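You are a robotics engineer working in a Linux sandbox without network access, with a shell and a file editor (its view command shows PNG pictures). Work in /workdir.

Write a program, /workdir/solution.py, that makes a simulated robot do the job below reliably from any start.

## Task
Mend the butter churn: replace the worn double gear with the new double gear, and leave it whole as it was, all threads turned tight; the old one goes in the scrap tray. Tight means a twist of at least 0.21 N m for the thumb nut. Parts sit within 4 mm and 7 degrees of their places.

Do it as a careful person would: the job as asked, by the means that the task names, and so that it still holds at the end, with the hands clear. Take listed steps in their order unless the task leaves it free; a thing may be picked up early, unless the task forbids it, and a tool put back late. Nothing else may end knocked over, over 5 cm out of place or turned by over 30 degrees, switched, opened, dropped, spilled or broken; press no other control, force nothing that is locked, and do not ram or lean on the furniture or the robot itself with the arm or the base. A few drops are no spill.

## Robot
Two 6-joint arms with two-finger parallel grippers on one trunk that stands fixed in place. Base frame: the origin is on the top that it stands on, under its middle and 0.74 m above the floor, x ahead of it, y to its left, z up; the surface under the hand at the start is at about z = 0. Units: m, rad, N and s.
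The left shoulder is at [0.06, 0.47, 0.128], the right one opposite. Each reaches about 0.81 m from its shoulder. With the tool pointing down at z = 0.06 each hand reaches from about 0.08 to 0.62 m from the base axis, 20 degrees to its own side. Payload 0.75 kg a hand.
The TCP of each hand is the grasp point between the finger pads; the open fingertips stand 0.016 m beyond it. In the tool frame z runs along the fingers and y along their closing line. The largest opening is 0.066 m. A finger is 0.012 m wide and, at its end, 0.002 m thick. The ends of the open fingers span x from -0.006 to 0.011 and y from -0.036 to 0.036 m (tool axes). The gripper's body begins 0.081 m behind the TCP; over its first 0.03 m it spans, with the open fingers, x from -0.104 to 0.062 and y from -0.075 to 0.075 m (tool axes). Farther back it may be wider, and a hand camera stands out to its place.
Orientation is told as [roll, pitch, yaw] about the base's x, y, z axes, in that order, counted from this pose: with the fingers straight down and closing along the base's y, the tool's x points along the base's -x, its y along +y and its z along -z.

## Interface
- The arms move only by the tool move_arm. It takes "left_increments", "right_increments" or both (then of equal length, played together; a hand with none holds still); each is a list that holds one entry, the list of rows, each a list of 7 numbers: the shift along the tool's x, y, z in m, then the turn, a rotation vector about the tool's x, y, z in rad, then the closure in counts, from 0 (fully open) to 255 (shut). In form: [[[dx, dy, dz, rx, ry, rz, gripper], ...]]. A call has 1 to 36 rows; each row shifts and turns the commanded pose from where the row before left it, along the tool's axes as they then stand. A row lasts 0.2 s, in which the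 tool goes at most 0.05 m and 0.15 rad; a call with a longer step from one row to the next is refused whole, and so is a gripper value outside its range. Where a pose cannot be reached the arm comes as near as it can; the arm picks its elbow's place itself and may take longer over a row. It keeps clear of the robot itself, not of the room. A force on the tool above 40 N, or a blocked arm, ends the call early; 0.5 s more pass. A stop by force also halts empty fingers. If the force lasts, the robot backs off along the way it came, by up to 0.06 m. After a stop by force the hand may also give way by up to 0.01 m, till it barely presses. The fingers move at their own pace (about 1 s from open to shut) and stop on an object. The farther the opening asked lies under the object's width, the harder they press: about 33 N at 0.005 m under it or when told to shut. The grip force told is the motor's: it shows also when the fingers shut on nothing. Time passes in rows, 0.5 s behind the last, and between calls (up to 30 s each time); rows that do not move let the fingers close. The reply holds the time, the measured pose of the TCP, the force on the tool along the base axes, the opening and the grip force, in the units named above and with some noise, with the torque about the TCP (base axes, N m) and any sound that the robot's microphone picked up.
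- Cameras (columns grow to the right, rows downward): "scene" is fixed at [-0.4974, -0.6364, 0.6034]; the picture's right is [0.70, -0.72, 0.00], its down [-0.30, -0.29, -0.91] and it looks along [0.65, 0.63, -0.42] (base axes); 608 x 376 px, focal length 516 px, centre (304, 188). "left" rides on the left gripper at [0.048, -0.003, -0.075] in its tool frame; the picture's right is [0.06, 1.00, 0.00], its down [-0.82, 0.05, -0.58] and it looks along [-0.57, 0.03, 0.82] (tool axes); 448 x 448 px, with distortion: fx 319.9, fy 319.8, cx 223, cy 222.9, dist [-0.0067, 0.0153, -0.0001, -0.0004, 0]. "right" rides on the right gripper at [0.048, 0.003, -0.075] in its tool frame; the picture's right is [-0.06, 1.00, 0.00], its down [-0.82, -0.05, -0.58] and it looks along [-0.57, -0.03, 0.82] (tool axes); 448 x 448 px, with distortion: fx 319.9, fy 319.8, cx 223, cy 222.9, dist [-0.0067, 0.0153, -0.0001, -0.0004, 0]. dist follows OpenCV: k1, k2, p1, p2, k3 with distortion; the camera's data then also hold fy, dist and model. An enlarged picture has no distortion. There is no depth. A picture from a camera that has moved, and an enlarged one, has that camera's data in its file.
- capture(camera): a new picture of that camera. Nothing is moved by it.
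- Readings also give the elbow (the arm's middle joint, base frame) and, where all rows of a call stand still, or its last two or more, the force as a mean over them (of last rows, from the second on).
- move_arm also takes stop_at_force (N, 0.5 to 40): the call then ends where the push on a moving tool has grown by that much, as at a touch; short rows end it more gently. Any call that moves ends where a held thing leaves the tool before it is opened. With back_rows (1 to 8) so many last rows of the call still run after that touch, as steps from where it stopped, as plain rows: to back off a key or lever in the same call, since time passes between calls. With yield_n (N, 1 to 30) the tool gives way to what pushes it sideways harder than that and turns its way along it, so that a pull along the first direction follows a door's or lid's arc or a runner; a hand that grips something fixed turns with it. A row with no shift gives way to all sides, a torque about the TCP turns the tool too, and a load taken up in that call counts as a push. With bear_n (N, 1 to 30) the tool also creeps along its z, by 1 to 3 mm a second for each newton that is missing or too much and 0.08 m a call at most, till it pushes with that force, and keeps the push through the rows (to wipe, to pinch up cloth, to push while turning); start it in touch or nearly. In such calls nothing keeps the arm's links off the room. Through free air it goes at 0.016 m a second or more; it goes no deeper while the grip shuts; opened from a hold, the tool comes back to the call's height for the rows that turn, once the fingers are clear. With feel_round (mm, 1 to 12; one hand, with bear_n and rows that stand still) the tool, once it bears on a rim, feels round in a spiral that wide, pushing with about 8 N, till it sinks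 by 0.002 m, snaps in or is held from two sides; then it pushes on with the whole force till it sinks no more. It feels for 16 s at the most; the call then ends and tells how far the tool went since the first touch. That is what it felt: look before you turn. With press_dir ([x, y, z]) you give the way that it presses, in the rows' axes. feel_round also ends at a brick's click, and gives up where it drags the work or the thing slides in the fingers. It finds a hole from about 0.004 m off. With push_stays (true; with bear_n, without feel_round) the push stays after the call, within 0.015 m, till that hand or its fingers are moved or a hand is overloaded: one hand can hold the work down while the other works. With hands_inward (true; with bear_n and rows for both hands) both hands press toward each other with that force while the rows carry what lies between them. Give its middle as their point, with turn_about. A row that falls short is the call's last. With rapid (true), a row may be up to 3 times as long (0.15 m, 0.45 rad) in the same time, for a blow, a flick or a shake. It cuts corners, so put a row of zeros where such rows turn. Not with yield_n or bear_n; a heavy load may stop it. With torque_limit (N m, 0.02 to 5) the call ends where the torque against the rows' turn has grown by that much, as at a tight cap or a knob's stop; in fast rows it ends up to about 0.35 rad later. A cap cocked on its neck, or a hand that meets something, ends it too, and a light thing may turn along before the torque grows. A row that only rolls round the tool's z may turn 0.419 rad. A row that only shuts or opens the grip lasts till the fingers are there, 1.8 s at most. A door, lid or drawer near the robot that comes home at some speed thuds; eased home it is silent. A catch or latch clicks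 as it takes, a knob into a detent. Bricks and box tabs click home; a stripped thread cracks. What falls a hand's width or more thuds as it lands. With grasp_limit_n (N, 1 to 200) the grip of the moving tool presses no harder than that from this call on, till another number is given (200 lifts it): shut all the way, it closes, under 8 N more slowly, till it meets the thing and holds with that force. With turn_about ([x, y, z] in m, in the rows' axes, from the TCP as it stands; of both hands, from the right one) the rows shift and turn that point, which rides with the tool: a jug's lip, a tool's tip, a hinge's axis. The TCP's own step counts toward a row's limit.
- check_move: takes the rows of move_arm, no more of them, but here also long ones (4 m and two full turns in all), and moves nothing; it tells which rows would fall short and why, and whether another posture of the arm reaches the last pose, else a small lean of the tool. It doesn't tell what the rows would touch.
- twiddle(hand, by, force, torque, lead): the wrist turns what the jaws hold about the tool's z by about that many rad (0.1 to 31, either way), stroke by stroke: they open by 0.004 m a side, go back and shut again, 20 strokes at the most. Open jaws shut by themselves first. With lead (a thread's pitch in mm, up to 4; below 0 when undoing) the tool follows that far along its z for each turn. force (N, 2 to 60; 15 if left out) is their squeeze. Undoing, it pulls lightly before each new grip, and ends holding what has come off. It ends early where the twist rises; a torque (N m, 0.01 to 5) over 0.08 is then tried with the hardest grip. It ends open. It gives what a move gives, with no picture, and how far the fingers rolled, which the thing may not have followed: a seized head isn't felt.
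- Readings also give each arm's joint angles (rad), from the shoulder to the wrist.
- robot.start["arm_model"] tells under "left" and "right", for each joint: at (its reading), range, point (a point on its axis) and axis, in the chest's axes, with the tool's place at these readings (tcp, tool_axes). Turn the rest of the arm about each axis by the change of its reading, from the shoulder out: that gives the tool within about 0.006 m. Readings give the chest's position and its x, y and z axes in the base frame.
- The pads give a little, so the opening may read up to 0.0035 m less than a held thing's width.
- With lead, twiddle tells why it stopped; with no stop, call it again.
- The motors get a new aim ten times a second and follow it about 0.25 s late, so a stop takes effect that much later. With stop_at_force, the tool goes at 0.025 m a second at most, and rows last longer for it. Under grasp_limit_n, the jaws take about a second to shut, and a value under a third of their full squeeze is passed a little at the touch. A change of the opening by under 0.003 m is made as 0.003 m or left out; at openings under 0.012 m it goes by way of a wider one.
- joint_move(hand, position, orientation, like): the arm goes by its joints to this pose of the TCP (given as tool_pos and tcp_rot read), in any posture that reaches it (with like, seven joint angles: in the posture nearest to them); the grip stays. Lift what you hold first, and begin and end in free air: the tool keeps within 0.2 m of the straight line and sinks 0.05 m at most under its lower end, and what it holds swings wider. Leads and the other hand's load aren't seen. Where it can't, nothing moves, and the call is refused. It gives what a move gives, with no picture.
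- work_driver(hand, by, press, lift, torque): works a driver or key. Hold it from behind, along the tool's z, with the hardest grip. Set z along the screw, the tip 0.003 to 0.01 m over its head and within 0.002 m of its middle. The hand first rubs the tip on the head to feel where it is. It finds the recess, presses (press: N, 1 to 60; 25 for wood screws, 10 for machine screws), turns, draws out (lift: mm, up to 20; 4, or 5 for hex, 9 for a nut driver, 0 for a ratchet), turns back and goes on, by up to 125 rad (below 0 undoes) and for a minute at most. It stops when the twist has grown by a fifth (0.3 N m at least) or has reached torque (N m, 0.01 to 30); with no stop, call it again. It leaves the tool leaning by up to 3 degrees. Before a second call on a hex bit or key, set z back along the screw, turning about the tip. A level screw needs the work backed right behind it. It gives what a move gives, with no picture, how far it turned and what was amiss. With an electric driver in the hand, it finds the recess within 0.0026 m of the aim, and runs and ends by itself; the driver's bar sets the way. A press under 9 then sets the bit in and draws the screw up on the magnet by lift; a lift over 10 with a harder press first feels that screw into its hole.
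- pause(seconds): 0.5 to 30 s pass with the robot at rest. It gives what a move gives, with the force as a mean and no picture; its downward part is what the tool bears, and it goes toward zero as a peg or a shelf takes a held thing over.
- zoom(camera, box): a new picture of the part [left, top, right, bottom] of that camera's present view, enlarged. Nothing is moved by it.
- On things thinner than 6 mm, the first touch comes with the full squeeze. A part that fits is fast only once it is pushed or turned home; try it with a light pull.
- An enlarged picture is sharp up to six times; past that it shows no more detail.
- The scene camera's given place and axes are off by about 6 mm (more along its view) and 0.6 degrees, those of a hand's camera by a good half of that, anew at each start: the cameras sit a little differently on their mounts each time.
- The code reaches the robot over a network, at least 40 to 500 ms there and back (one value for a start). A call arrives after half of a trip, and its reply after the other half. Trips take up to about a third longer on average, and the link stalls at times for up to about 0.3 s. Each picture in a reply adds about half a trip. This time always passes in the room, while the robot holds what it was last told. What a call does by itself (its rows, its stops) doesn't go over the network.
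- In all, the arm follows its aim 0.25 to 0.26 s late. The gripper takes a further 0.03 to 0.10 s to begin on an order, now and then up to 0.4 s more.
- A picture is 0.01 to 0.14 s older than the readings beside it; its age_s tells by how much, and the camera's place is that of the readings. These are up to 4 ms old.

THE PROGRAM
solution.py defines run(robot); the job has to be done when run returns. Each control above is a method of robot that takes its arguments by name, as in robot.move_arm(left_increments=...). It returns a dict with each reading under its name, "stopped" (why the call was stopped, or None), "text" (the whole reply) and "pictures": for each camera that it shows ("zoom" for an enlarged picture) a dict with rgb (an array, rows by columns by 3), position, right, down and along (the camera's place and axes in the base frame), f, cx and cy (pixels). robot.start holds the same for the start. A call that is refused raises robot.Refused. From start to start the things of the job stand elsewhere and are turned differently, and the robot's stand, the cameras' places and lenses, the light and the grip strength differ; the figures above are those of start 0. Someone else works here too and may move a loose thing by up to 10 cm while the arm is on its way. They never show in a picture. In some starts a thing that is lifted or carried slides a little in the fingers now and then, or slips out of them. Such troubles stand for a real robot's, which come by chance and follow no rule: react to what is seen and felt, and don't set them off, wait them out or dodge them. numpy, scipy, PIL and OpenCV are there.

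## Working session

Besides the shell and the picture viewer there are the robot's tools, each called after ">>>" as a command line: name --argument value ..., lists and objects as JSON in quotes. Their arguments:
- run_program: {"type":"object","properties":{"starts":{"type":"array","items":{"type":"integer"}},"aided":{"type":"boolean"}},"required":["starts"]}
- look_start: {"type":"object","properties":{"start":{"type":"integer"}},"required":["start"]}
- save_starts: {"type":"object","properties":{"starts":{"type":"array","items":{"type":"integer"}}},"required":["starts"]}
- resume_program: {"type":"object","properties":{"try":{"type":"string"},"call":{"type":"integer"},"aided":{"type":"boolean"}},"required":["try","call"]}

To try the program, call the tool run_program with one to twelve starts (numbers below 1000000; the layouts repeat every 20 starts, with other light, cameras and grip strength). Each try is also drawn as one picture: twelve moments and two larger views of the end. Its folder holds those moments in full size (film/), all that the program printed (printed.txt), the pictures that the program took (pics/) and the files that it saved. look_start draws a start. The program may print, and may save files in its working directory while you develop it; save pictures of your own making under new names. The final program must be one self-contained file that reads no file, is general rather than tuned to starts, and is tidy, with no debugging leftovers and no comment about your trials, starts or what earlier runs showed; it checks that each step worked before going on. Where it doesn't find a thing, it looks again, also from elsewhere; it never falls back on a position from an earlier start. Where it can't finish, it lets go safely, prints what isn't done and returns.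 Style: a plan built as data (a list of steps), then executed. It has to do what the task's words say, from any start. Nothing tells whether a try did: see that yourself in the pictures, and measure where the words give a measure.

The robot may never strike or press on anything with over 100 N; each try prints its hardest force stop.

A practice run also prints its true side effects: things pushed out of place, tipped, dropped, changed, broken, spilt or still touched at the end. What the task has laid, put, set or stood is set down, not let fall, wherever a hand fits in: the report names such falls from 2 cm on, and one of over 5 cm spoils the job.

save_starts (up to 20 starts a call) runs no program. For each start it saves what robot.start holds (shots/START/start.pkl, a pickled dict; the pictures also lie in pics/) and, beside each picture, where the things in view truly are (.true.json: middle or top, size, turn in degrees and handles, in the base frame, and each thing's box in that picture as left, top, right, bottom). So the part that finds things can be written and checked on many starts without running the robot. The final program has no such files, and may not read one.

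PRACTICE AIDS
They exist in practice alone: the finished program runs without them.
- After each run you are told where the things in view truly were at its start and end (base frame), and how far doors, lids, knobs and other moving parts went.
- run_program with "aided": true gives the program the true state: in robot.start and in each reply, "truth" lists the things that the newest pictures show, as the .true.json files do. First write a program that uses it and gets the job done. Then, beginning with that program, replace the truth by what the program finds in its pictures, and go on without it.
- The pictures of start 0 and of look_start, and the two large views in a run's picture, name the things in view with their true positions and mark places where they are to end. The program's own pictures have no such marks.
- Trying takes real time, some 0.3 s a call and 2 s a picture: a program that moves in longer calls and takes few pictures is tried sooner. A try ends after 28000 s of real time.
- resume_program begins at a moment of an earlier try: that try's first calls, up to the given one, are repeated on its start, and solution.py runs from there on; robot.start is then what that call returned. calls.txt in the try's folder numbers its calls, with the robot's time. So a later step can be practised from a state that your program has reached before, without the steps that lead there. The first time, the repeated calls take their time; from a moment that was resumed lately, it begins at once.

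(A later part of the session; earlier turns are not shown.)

View /workdir/pics/a.png

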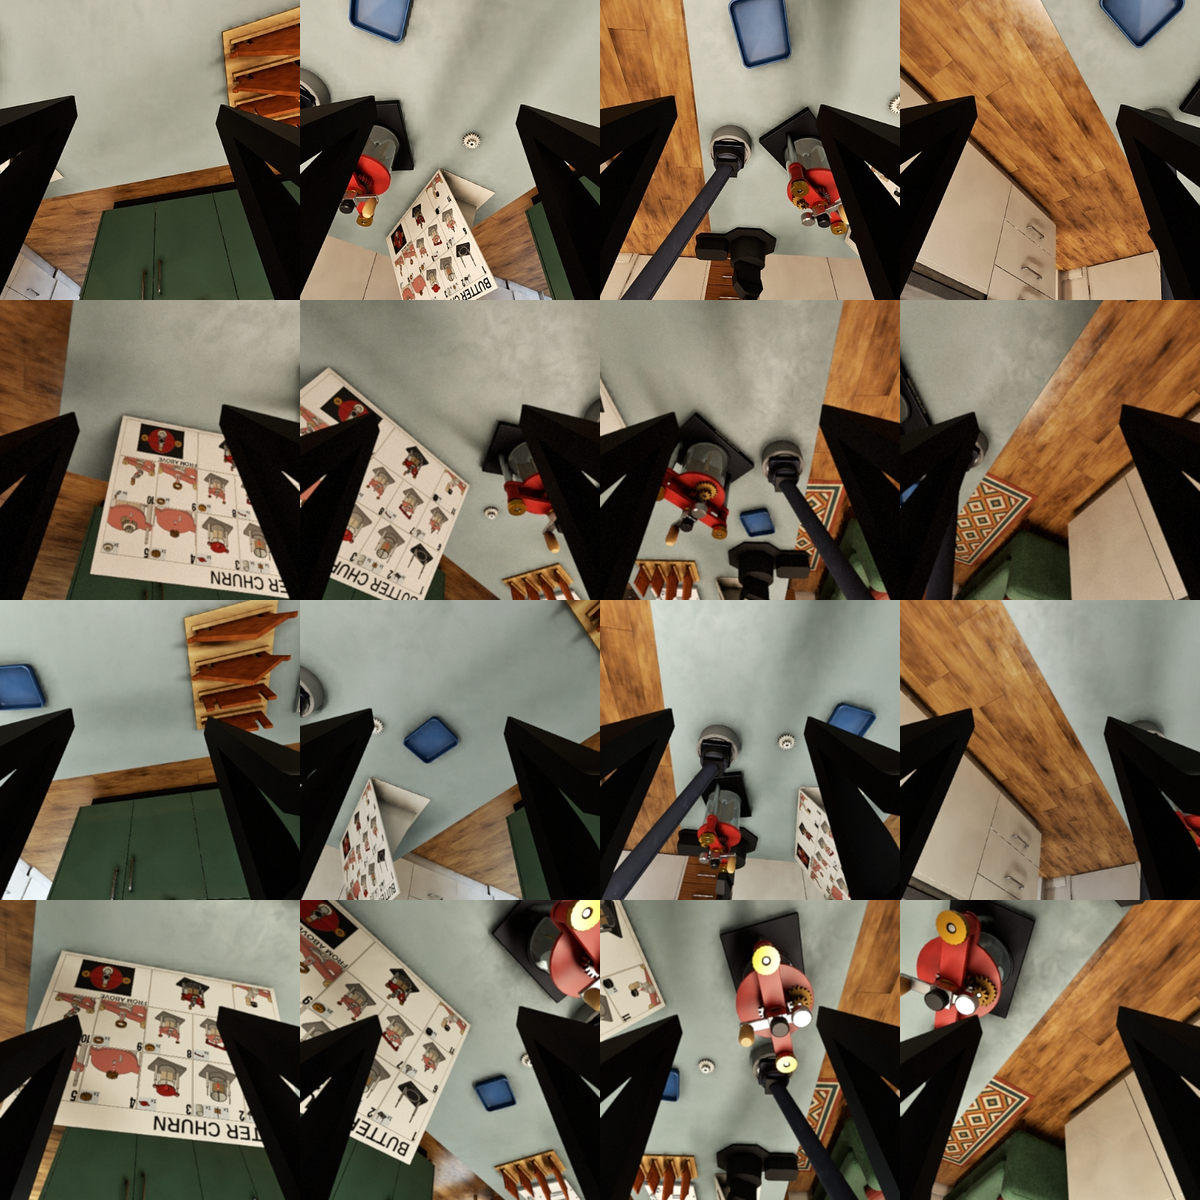

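```bash
cd /workdir && ls -la . src dev runs | head -120
```

```text
.:
total 72
drwxr-xr-x  8 agent agent  4096 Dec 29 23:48 .
drwxr-xr-x 22 root  root   4096 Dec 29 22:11 ..
drwxr-xr-x  2 agent agent  4096 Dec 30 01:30 dev
drwxr-xr-x  2 agent agent  4096 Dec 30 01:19 pics
drwxr-xr-x 26 agent agent  4096 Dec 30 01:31 runs
drwxr-xr-x 22 agent agent  4096 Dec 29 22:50 shots
-rw-r--r--  1 agent agent 35946 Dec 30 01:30 solution.py
drwxr-xr-x  2 agent agent  4096 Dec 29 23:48 src
drwxr-xr-x  3 agent agent  4096 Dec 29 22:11 start0

dev:
total 184
drwxr-xr-x 2 agent agent  4096 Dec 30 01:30 .
drwxr-xr-x 8 agent agent  4096 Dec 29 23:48 ..
-rw-r--r-- 1 agent agent  2003 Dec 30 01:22 dev.py
-rw-r--r-- 1 agent agent   680 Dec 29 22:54 e1.py
-rw-r--r-- 1 agent agent  1948 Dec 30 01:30 e10.py
-rw-r--r-- 1 agent agent   912 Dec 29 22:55 e2.py
-rw-r--r-- 1 agent agent   968 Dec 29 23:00 e3.py
-rw-r--r-- 1 agent agent  1110 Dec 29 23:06 e4.py
-rw-r--r-- 1 agent agent  1076 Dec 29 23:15 e5.py
-rw-r--r-- 1 agent agent  1694 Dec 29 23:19 e6.py
-rw-r--r-- 1 agent agent  1687 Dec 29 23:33 e7.py
-rw-r--r-- 1 agent agent  6724 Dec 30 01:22 e8.py
-rw-r--r-- 1 agent agent  1385 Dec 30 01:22 e9.py
-rw-r--r-- 1 agent agent  1730 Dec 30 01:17 f1.py
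-rw-r--r-- 1 agent agent  2122 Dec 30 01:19 f2.py
-rw-r--r-- 1 agent agent  1606 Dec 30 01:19 f3.py
-rw-r--r-- 1 agent agent 12879 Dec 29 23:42 fit1.pkl
-rw-r--r-- 1 agent agent  1457 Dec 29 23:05 kin.py
-rw-r--r-- 1 agent agent   881 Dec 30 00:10 lib.py
-rw-r--r-- 1 agent agent  2422 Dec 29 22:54 lib0.py
-rw-r--r-- 1 agent agent  5692 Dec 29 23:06 lib1.py
-rw-r--r-- 1 agent agent   628 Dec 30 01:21 m1.py
-rw-r--r-- 1 agent agent   778 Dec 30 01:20 m2.py
-rwxr-xr-x 1 agent agent   125 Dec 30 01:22 mk.sh
-rw-r--r-- 1 agent agent   787 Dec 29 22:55 mont.py
-rw-r--r-- 1 agent agent  4104 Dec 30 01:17 sf.py
-rw-r--r-- 1 agent agent  3070 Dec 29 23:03 shapefit.py
-rw-r--r-- 1 agent agent   885 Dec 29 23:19 st17.py
-rw-r--r-- 1 agent agent  1608 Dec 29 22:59 t1.py
-rw-r--r-- 1 agent agent  1762 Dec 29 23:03 t2.py
-rw-r--r-- 1 agent agent  1489 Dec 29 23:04 t3.py
-rw-r--r-- 1 agent agent   774 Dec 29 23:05 t4.py
-rw-r--r-- 1 agent agent   935 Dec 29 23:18 t5.py
-rw-r--r-- 1 agent agent  2609 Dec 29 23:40 t6.py
-rw-r--r-- 1 agent agent  1855 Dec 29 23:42 t7.py
-rw-r--r-- 1 agent agent   909 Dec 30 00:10 t8.py
-rw-r--r-- 1 agent agent   256 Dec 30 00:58 t9.py
-rw-r--r-- 1 agent agent 10359 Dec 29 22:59 vis.py

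runs:
total 104
drwxr-xr-x 26 agent agent 4096 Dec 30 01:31 .
drwxr-xr-x  8 agent agent 4096 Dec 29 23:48 ..
drwxr-xr-x  3 agent agent 4096 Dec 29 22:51 002_start1
drwxr-xr-x  4 agent agent 4096 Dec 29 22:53 003_start17
drwxr-xr-x  4 agent agent 4096 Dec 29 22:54 004_start17
drwxr-xr-x  4 agent agent 4096 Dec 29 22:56 005_start8
drwxr-xr-x  4 agent agent 4096 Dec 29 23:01 006_start16
drwxr-xr-x  4 agent agent 4096 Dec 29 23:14 007_start17
drwxr-xr-x  4 agent agent 4096 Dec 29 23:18 008_start16
drwxr-xr-x  4 agent agent 4096 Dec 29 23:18 008_start4
drwxr-xr-x  4 agent agent 4096 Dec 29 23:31 009_start17
drwxr-xr-x  4 agent agent 4096 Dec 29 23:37 010_start10
drwxr-xr-x  4 agent agent 4096 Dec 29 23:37 010_start13
drwxr-xr-x  4 agent agent 4096 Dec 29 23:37 010_start19
drwxr-xr-x  4 agent agent 4096 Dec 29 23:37 010_start2
drwxr-xr-x  4 agent agent 4096 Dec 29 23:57 011_start2
drwxr-xr-x  4 agent agent 4096 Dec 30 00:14 012_start2
drwxr-xr-x  4 agent agent 4096 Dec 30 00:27 013_start2
drwxr-xr-x  4 agent agent 4096 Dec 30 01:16 014_start2
drwxr-xr-x  4 agent agent 4096 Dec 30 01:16 014_start22
drwxr-xr-x  4 agent agent 4096 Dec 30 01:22 015_start2
drwxr-xr-x  4 agent agent 4096 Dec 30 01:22 015_start6
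drwxr-xr-x  4 agent agent 4096 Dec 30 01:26 016_start2
drwxr-xr-x  4 agent agent 4096 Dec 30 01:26 016_start6
drwxr-xr-x  4 agent agent 4096 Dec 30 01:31 017_start24
drwxr-xr-x  4 agent agent 4096 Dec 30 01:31 017_start8

src:
total 44
drwxr-xr-x 2 agent agent  4096 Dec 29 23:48 .
drwxr-xr-x 8 agent agent  4096 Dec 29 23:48 ..
-rw-r--r-- 1 agent agent  7314 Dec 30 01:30 a_geometry.py
-rw-r--r-- 1 agent agent  2971 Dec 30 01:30 b_things.py
-rw-r--r-- 1 agent agent 10354 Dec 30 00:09 c_vision.py
-rw-r--r-- 1 agent agent 11356 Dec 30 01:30 d_arms.py
```

```bash
cd /workdir && cat src/a_geometry.py src/b_things.py
```

```text
from dataclasses import dataclass
from functools import cached_property

import cv2
import numpy as np
from scipy import ndimage
from scipy.spatial import ConvexHull
from scipy.spatial.transform import Rotation

MM = 1e-3
DEG = np.pi / 180
UP = np.array([0., 0., 1.])
FINGERS_DOWN = np.diag([-1., 1., -1.])


class Failed(Exception):
    """A step did not work and cannot be put right where it went wrong."""


# ---------------------------------------------------------------- poses (4 x 4 matrices)

def pose(p=(0, 0, 0), R=None):
    T = np.eye(4)
    T[:3, 3] = p
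    if R is not None:
        T[:3, :3] = R
    return T


def spin(v):
    return cv2.Rodrigues(np.array(v, float))[0]


def rotvec(R):
    return Rotation.from_matrix(R).as_rotvec()


def yawed(angle):
    return pose(R=spin(angle * UP))


def raised(T, height):
    return pose(height * UP) @ T


def inv(T):
    return pose(-T[:3, :3].T @ T[:3, 3], T[:3, :3].T)


def apply(T, P):
    return np.asarray(P) @ T[:3, :3].T + T[:3, 3]


def yaw_of(T):
    return np.arctan2(T[1, 0] - T[0, 1], T[0, 0] + T[1, 1])


def bearing(v):
    return np.arctan2(v[1], v[0])


def tilt_of(T):
    return np.arccos(np.clip(T[2, 2], -1, 1))


def levelled(T, z=0.):
    return pose([T[0, 3], T[1, 3], z]) @ yawed(yaw_of(T))


def wrapped(angle, period=2 * np.pi):
    return (angle + period / 2) % period - period / 2


def gap(A, B, point=(0, 0, 0)):
    """The shift of a point and the turn that lead from pose B to pose A."""
    return np.r_[apply(A, point) - apply(B, point), rotvec(A[:3, :3] @ B[:3, :3].T)]


def nudged(T, d, pivot):
    return pose(pivot + d[:3], spin(d[3:])) @ pose(-pivot) @ T


def length(v):
    return np.linalg.norm(v, axis=-1)


def unit(v):
    return v / (length(v)[..., None] + 1e-12)


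# ---------------------------------------------------------------- shapes (given in mm)

class Solid:
    """A convex body. One that is not drawn only hides what lies behind it."""

    def __init__(self, corners, drawn=True):
        self.corners = np.asarray(corners, float) * MM
        hull = ConvexHull(self.corners)
        self.planes = np.unique(hull.equations.round(7), axis=0)
        self.middle = (self.corners.max(0) + self.corners.min(0)) / 2
        self.radius = length(self.corners - self.middle).max()
        normals = hull.equations[:, :3]
        self.edges = [(*self.corners[np.delete(hull.simplices[i], k)], normals[i], normals[j])
                      for i, near in enumerate(hull.neighbors) for k, j in enumerate(near)
                      if drawn and j > i and normals[i] @ normals[j] < 0.9999]

    def holds(self, P):
        return (P @ self.planes[:, :3].T + self.planes[:, 3]).max(1) < 0

    def blocks(self, eye, rays):
        """Which of the sight lines from eye to eye + rays run through the solid."""
        rate = rays @ self.planes[:, :3].T
        rate[np.abs(rate) < 1e-12] = 1e-12
        t = -(self.planes[:, :3] @ eye + self.planes[:, 3]) / rate
        return np.where(rate > 0, t, 1).min(1, initial=1) > np.where(rate < 0, t, 0).max(1, initial=0)


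def turned(rings, x=0, y=0, sides=32, drawn=True):
    a = np.arange(sides) * 2 * np.pi / sides
    return Solid(np.vstack([np.c_[x + r * np.cos(a), y + r * np.sin(a), np.full(sides, z)] for r, z in rings]), drawn)


def disc(r, z0, z1, x=0, y=0, **how):
    return turned([(r, z0), (r, z1)], x, y, **how)


def prism(outline, z0, z1, drawn=True):
    return Solid([(x, y, z) for x, y in outline for z in (z0, z1)], drawn)


def block(x0, x1, y0, y1, z0, z1, drawn=True):
    return prism([(x0, y0), (x1, y0), (x1, y1), (x0, y1)], z0, z1, drawn)


def toothed(count, flank, z0, z1, phase=0.):
    """A gear wheel; flank lists (radius, half width) of a tooth from its root to its tip."""
    tooth = np.array([(r, side * half) for r, half in [(flank[0][0] - 1, flank[0][1]), *flank] for side in (-1, 1)])
    teeth = [prism(tooth @ spin((phase + 2 * np.pi * k / count) * UP)[:2, :2].T, z0, z1) for k in range(count)]
    return [disc(flank[0][0], z0, z1), *teeth]


class Shape:
    """A union of solids, with sample points along the edges that a camera may see of it.

    Rims (radius, z, x, y) are circles on faces that look up, such as the mouths of holes.
    The skin is a set of points just inside the borders of those faces, where its tint shows.
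    """

    def __init__(self, solids, tint=None, rims=(), keep=None, outline_only=False):
        self.solids, self.tint = solids, tint
        self.middles = np.array([s.middle for s in solids])
        self.radii = np.array([s.radius for s in solids])
        self.corners = np.vstack([s.corners for s in solids])
        self.middle = (self.corners.max(0) + self.corners.min(0)) / 2
        self.top = self.corners[:, 2].max()
        rows = np.vstack([self._exposed_edges(), *(self._rim(*rim) for rim in rims)])
        if keep:
            rows = rows[keep(rows[:, :3] / MM)]
        self.points, self.tangents, self.normals, self.other_normals = np.split(rows[:, :12], 4, axis=1)
        self.lengths = rows[:, 12]
        self.sharp = ((self.normals * self.other_normals).sum(1) < 0.8) & (not outline_only)
        outward = unit((self.normals + self.other_normals) * [1, 1, 0])
        on_top = (np.maximum(self.normals, self.other_normals)[:, 2] > .95) & outward.any(1)
        self.skin = (self.points - 1.5 * MM * outward + .2 * MM * UP)[on_top][::8]

    def _exposed_edges(self):
        rows = []
        for k, solid in enumerate(self.solids):
            for a, b, n1, n2 in solid.edges:
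                n = max(1, round(length(b - a) / (0.5 * MM)))
                points = a + (b - a) * ((np.arange(n) + .5) / n)[:, None]
                rows.append(np.c_[points, np.tile(np.r_[unit(b - a), n1, n2, length(b - a) / n, k], (n, 1))])
        rows = np.vstack(rows)

        def in_another(P):
            inside = np.zeros(len(P), bool)
            for k, solid in enumerate(self.solids):
                near = (length(P - solid.middle) < solid.radius) & (rows[:, 13] != k)
                inside[near] |= solid.holds(P[near])
            return inside

        P, e = rows[:, :3], 0.1 * MM
        covered, flush = True, False
        for n, m in ((rows[:, 6:9], rows[:, 9:12]), (rows[:, 9:12], rows[:, 6:9])):
            inward = unit(n * (n * m).sum(1)[:, None] - m)
            covered &= in_another(P + e * (inward + n))
            flush |= in_another(P - e * (inward + n)) & ~in_another(P - e * (inward - n))
        return rows[~(covered | flush), :13]

    @staticmethod
    def _rim(r, z, x=0, y=0):
        a = np.linspace(0, 2 * np.pi, int(12 * r) + 6, endpoint=False)
        c, s, o = np.cos(a), np.sin(a), np.zeros(len(a))
        return np.c_[(x + r * c) * MM, (y + r * s) * MM, o + z * MM, -s, c, o, o, o, o + 1, o, o, o, o + r * MM * a[1]]

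    def hides(self, eye, P):
        rays = P - eye
        far = length(rays)
        offsets = self.middles - eye
        along = np.clip(unit(rays) @ offsets.T, 0, far[:, None])
        near = (offsets ** 2).sum(1) - 2 * along * (unit(rays) @ offsets.T) + along ** 2 < self.radii ** 2
        hidden = np.zeros(len(P), bool)
        for k in np.flatnonzero(near.any(0)):
            test = near[:, k] & ~hidden
            hidden[test] = self.solids[k].blocks(eye, rays[test])
        return hidden


# ---------------------------------------------------------------- the things of the job

def finger(side):
    """One finger in the tool's frame, with the gripper shut."""
    levels = [(16, -2.45, 7.65, -.1, 1.5), (-7.5, -10.6, 12.35, 2.36, 11.7), (-44.5, -24.9, 18.4, 6.4, 30.5)]
    rings = [[(x, side * y, z) for x in (x0, x1) for y in (y0, y1)] for z, x0, x1, y0, y1 in levels]
    solids = [Solid(rings[0] + rings[1]), Solid(rings[1] + rings[2]),
              block(-30, 24, side * 6.6, side * 45, -66, -41, drawn=False)]
    return Shape(solids, keep=lambda P: (np.abs(P[:, 2] + 7.5) > .01) & (P[:, 2] > -38), outline_only=True)


FINGERS = {side: finger(side) for side in (-1, 1)}
FINGER_TIP = 16 * MM      # beyond the tool's centre point
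FINGER_MIDDLE = 2.5 * MM  # beside the axis that the tool rolls about

POST, PIN = 72, -32.5     # the posts stand on the churn's x axis, the double gear's pin on its y axis


def peg(r, z0, z1, chamfer, x=0, y=0):
    return turned([(r, z0), (r, z1 - chamfer), (r - chamfer, z1)], x, y, sides=24)


def double_gear(tint):
    return Shape([*toothed(20, [(17.6, 1.43), (20, 1.17), (21.73, .55)], 0, 9, 9 * DEG), disc(7.6, 9, 11.6),
                  *toothed(10, [(7.65, 1.42), (10, 1.17), (11.73, .53)], 11.6, 21.7)], tint, rims=[(4.4, 21.7)])


FRAME = Shape([block(-96, 96, -67, 67, 0, 22), disc(50, 22, 134, drawn=False),
               *(solid for x in (-POST, POST) for solid in (disc(7.2, 22, 134.5, x), peg(4, 142, 191.2, 1, x)))])
PLATE = Shape([disc(55.95, 134.5, 142), block(-POST, POST, -12.95, 12.95, 134.5, 142),
               *(disc(12.9, 134.5, 142, x) for x in (-POST, POST)), peg(3, 142, 162, .8, y=PIN)], 'red')
SMALL_GEAR = Shape([*toothed(12, [(9.57, 1.4), (12, 1.17), (13.7, .53)], 0, 9.1),
                    disc(7.5, 9.1, 12, drawn=False), peg(3, 12, 20, .8)], 'brass')
CRANK_GEAR = Shape([*toothed(22, [(19.58, 1.44), (22, 1.19), (23.72, .54)], 0, 9, 8.18 * DEG), peg(9, 9, 32.5, 1),
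                    block(-4.9, 4.9, -4.9, 4.9, 32.5, 48.2), peg(3, 48.2, 57, .8)])
BRIDGE = Shape([disc(17.9, 28.3, 36), block(-POST, POST, -12.85, 12.85, 28.3, 36),
                *(solid for x in (-POST, POST) for solid in (disc(12.75, 28.3, 36, x), disc(10.15, 0, 28.3, x)))],
               'red', rims=[(10.3, 36), (5.2, 36, -POST), (5.2, 36, POST)])
NUT = Shape([disc(9, 0, 5), disc(14.77, 5, 15)], 'brass', rims=[(5.25, 15)])
COLLAR = Shape([disc(15, 0, 8.9)], 'brass', rims=[(10.33, 8.9)])
CRANK = Shape([block(-11.35, 11.35, -11.35, 11.35, 0, 16), block(-5.7, 5.7, -20, 47.8, 5.5, 9.8),
               turned([(10.6, 0), (12.6, 2), (12.6, 14), (10.6, 16)], y=-28),
               turned([(6, 9.8), (9.05, 15), (9.05, 37), (6, 42.2)], y=40)])
CAP = Shape([turned([(11, 0), (11, 13), (9.05, 15)])])
TRAY = Shape([Solid([(x + r * np.cos(a), y + r * np.sin(a), z) for x in (-45, 45) for y in (-35, 35)
                     for r, z in ((8, 0), (10, 22)) for a in np.arange(16) * np.pi / 8])], 'blue')
```

```bash
cd /workdir && cat src/c_vision.py
```

```text
# ---------------------------------------------------------------- pictures

TINTS = dict(red=(4, 16, .4), brass=(40, 16, .5), blue=(215, 30, .3))  # hue, its spread, least saturation


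class View:
    """A picture with its camera, whose pose T has x to the right, y down and z along the view."""

    def __init__(self, picture):
        self.rgb = picture['rgb']
        self.size = np.array(self.rgb.shape[1::-1])
        axes = np.array([picture['right'], picture['down'], picture['along']], float).T
        self.T = pose(picture['position'], Rotation.from_matrix(axes).as_matrix())
        self.focal = np.array([picture['f'], picture.get('fy', picture['f'])], float)
        self.centre = np.array([picture['cx'], picture['cy']], float) - .5
        self.lens = np.array(picture.get('dist', np.zeros(5)), float)
        self.tone = np.sqrt(cv2.GaussianBlur(self.rgb.astype(np.float32), (0, 0), 0.7) + 8)

    @property
    def eye(self):
        return self.T[:3, 3]

    def project(self, P):
        """Pixels of world points; those behind the camera land far outside the picture."""
        local = apply(inv(self.T), np.atleast_2d(P))
        xy = local[:, :2] / np.maximum(local[:, 2:], 1e-3)
        xy[local[:, 2] < 0.02] = 9
        r2 = np.minimum((xy ** 2).sum(1, keepdims=True), 1.5)
        k1, k2, p1, p2, k3 = self.lens
        bent = xy * (1 + r2 * (k1 + r2 * (k2 + r2 * k3)) + 2 * xy @ [[p2], [p1]]) + r2 * [p2, p1]
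        return bent * self.focal + self.centre

    def shows(self, pixels, margin=0):
        return ((pixels >= margin) & (pixels <= self.size - 1 - margin)).all(1)

    def at_height(self, pixels, z):
        """Where the sight lines through these pixels come down to height z."""
        K = np.array([[self.focal[0], 0, self.centre[0]], [0, self.focal[1], self.centre[1]], [0, 0, 1]])
        xy = cv2.undistortPoints(np.asarray(pixels, float).reshape(-1, 1, 2), K, self.lens).reshape(-1, 2)
        rays = np.c_[xy, np.ones(len(xy))] @ self.T[:3, :3].T
        return self.eye + rays * ((z - self.eye[2]) / np.minimum(rays[:, 2], -1e-3))[:, None]

    @cached_property
    def tints(self):
        hue, sat, light = cv2.split(cv2.cvtColor(cv2.GaussianBlur(self.rgb, (0, 0), 1).astype(np.float32), cv2.COLOR_RGB2HSV))
        return {name: (np.abs(wrapped(hue - middle, 360)) < spread) & (sat > least) & (light > 30)
                for name, (middle, spread, least) in TINTS.items()}

    @cached_property
    def ridges(self):
        """For each of eight directions, how much more edge runs across it at a pixel than round about."""
        dx, dy = (cv2.Sobel(self.tone, -1, *order, scale=1 / 8) for order in ((1, 0), (0, 1)))
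        slopes = np.array([contrast(dx * np.cos(a) + dy * np.sin(a)) for a in np.arange(8) * np.pi / 8], np.float32)
        maps = sureness(slopes) * (slopes / (slopes.max(0) + 1e-6)) ** 8
        maps = [cv2.dilate(m, np.ones((3, 3))) for m in maps]
        return [cv2.GaussianBlur(m, (0, 0), 1.5) - cv2.GaussianBlur(m, (0, 0), 8) for m in maps]

    def unhidden(self, P, items):
        clear = self.shows(self.project(P), 1)
        for shape, T in items:
            clear[clear] = ~shape.hides(apply(inv(T), self.eye), apply(inv(T), P[clear]))
        return clear

    def skins(self, items, others=()):
        """For each tinted item, the mask of its tint and the pixels at which that should show."""
        for shape, T in items:
            if shape.tint:
                P = apply(T, shape.skin)
                yield self.tints[shape.tint], self.project(P[self.unhidden(P, [*items, *others])]).round().astype(int)

    def tint_share(self, items, others=()):
        hits = [mask[v, u] for mask, pixels in self.skins(items, others) for u, v in pixels]
        return np.mean(hits) if hits else 1.

    def across(self, P, D):
        """The pixels of edge points and the directions across the edges there."""
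        pixels = self.project(P)
        return pixels, unit(self.project(P + 1e-4 * D) - pixels)[:, ::-1] * [-1, 1]

    def edges(self, items, others=(), spacing=3.):
        """Points and tangents of the edges that show of items, which are pairs of shape and pose."""
        points, tangents, lifted = [], [], []
        for shape, T in items:
            sight = apply(inv(T), self.eye) - shape.points
            front = (sight * shape.normals).sum(1) > 0
            i = np.flatnonzero((front != ((sight * shape.other_normals).sum(1) > 0)) | (shape.sharp & front))
            P, D = apply(T, shape.points[i]), shape.tangents[i] @ T[:3, :3].T
            pixels = self.project(P)
            span = length(self.project(P + D * shape.lengths[i, None]) - pixels) * self.shows(pixels, 4)
            pick = np.diff(np.floor(np.r_[0, np.cumsum(span)] / spacing)) > 0
            i = i[pick]
            outward = unit(shape.normals[i] + shape.other_normals[i])
            points.append(P[pick])
            tangents.append(D[pick])
            lifted.append(apply(T, shape.points[i] + 0.3 * MM * unit(sight[i]) + 0.1 * MM * outward))
        clear = self.unhidden(np.vstack(lifted), [*items, *others])
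        return np.vstack(points)[clear], np.vstack(tangents)[clear]

    def steps_across(self, pixels, normals, reach):
        """Where the picture changes most along short lines across the edges, and how sharply."""
        offsets = np.arange(-reach - 1, reach + 1.01, .5)
        tones = 0
        for k in (-1, 0, 1):
            line = (pixels + k * normals[:, ::-1] * [1, -1])[:, None] + offsets[:, None] * normals[:, None]
            tones = tones + cv2.remap(self.tone, line.astype(np.float32), None, cv2.INTER_CUBIC,
                                      borderMode=cv2.BORDER_REPLICATE)
        slope = contrast((tones[:, 2:] - tones[:, :-2]) / 3)
        before, here, after = slope[:, :-2], slope[:, 1:-1], slope[:, 2:]
        peak = np.where((here > before) & (here >= after) & (here > .12), here, 0)
        place = offsets[2:-2] + np.clip(.25 * (before - after) / np.minimum(before - 2 * here + after, -1e-9), -.5, .5)
        best = np.argsort(-peak, axis=1)[:, :6]
        return np.take_along_axis(place, best, 1), np.take_along_axis(sureness(peak), best, 1)


def contrast(change):
    grey = change.mean(-1, keepdims=True)
    return np.sqrt(grey[..., 0] ** 2 + 4 * ((change - grey) ** 2).mean(-1))


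def sureness(slope):
    return slope ** 2 / (slope ** 2 + .35 ** 2)


@dataclass
class Match:
    """A fitted pose, the share and number of edge points that agree, and the weight of the evidence."""
    T: np.ndarray
    score: float = 0.
    count: int = 0
    weight: np.ndarray = None


def match(view, items, guess, others=(), slack=(5 * MM, 2 * DEG), blurs=(4, 2, 1, .7), pivot=None, start=None):
    """Fits a rigid group (shapes with their poses within it) to the edges in a picture.

    slack says how far the pose may lie from the guess: a shift and a turn, or all six figures.
    """
    T = guess if start is None else start
    pivot = items[0][0].middle if pivot is None else pivot
    prior = np.diag(np.repeat(np.asarray(slack, float), 6 // len(slack)) ** -2.)
    for blur in blurs:
        centre = apply(T, pivot)
        P, D = view.edges([(shape, T @ place) for shape, place in items], others, 3. if blur < 3 else 5.)
        if len(P) < 12:
            return Match(T)
        pixels, normals = view.across(P, D)
        shift = np.stack([((view.project(P + 1e-5 * e) - pixels) * normals).sum(1) * 1e5 for e in np.eye(3)], 1)
        J = np.c_[shift, np.cross(P - centre, shift)]
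        place, strength = view.steps_across(pixels, normals, int(3 * blur + 2))
        gone, d = gap(T, guess, pivot), np.zeros(6)
        for _ in range(10):
            miss = place - (J @ d)[:, None]
            w = strength * np.exp(-.5 * (miss / blur) ** 2)
            w /= (w.sum(1, keepdims=True) + .15) * 4 * blur ** 2
            weight = (J.T * w.sum(1)) @ J
            d += np.linalg.solve(weight + prior, J.T @ (w * miss).sum(1) - prior @ (gone + d))
        T = nudged(T, d, centre)
    agree = ((strength > .15) & (np.abs(miss) < 1)).any(1)
    return Match(T, agree.mean(), int(agree.sum()), weight)



def slid(view, items, guess, others, reach):
    """Slides the group over the table, by up to reach pixels, to where its edges and tints agree best."""
    placed = [(shape, guess @ place) for shape, place in items]
    pixels, normals = view.across(*view.edges(placed, others, 4.))
    if len(pixels) < 12:
        return -1, guess
    ways = np.round(np.arctan2(normals[:, 1], normals[:, 0]) * 8 / np.pi).astype(int) % 8

    def total(image, pixels):
        image = np.pad(image.astype(np.float32), reach)
        return sum(image[v:v + 2 * reach + 1, u:u + 2 * reach + 1] for u, v in pixels)

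    merit = sum(total(view.ridges[k], pixels[ways == k].round().astype(int)) for k in range(8)) / (len(pixels) + 20)
    skins = list(view.skins(placed, others))
    merit = merit + sum(total(*skin) for skin in skins) * .3 / (sum(len(p) for _, p in skins) + 5)
    v, u = np.unravel_index(merit.argmax(), merit.shape)
    centre = apply(guess, items[0][0].middle)
    there = view.at_height(view.project(centre) + [u - reach, v - reach], centre[2])[0]
    return merit.max(), pose(there - centre) @ guess


def search(view, items, guesses, others, reach, slack, tries=3):
    """The best fit near any of several rough guesses."""
    starts = sorted((slid(view, items, guess, others, reach) for guess in guesses), key=lambda s: -s[0])
    fits = [match(view, items, T, others, slack, (3, 2, 2, 1, .7)) for _, T in starts[:tries]]
    for fit in fits:
        fit.score *= view.tint_share([(shape, fit.T @ place) for shape, place in items], others) ** .5
    return max(fits, key=lambda fit: fit.score)


def blobs(view, mask, z, area):
    """The middles, taken at height z, of the patches of a mask that are roughly as large as area."""
    _, _, stats, middles = cv2.connectedComponentsWithStats(cv2.morphologyEx(mask.astype(np.uint8), cv2.MORPH_CLOSE, np.ones((7, 7))))
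    found = []
    for pixels, middle in zip(stats[1:, cv2.CC_STAT_AREA], middles[1:]):
        P = view.at_height(middle + [[0, 0], [1, 0], [0, 1]], z)
        if .2 < pixels * abs(np.cross(P[1] - P[0], P[2] - P[0])[2]) / area < 4 and length(P[0] - view.eye) < .9:
            found.append(P[0] * [1, 1, 0])
    return found
```

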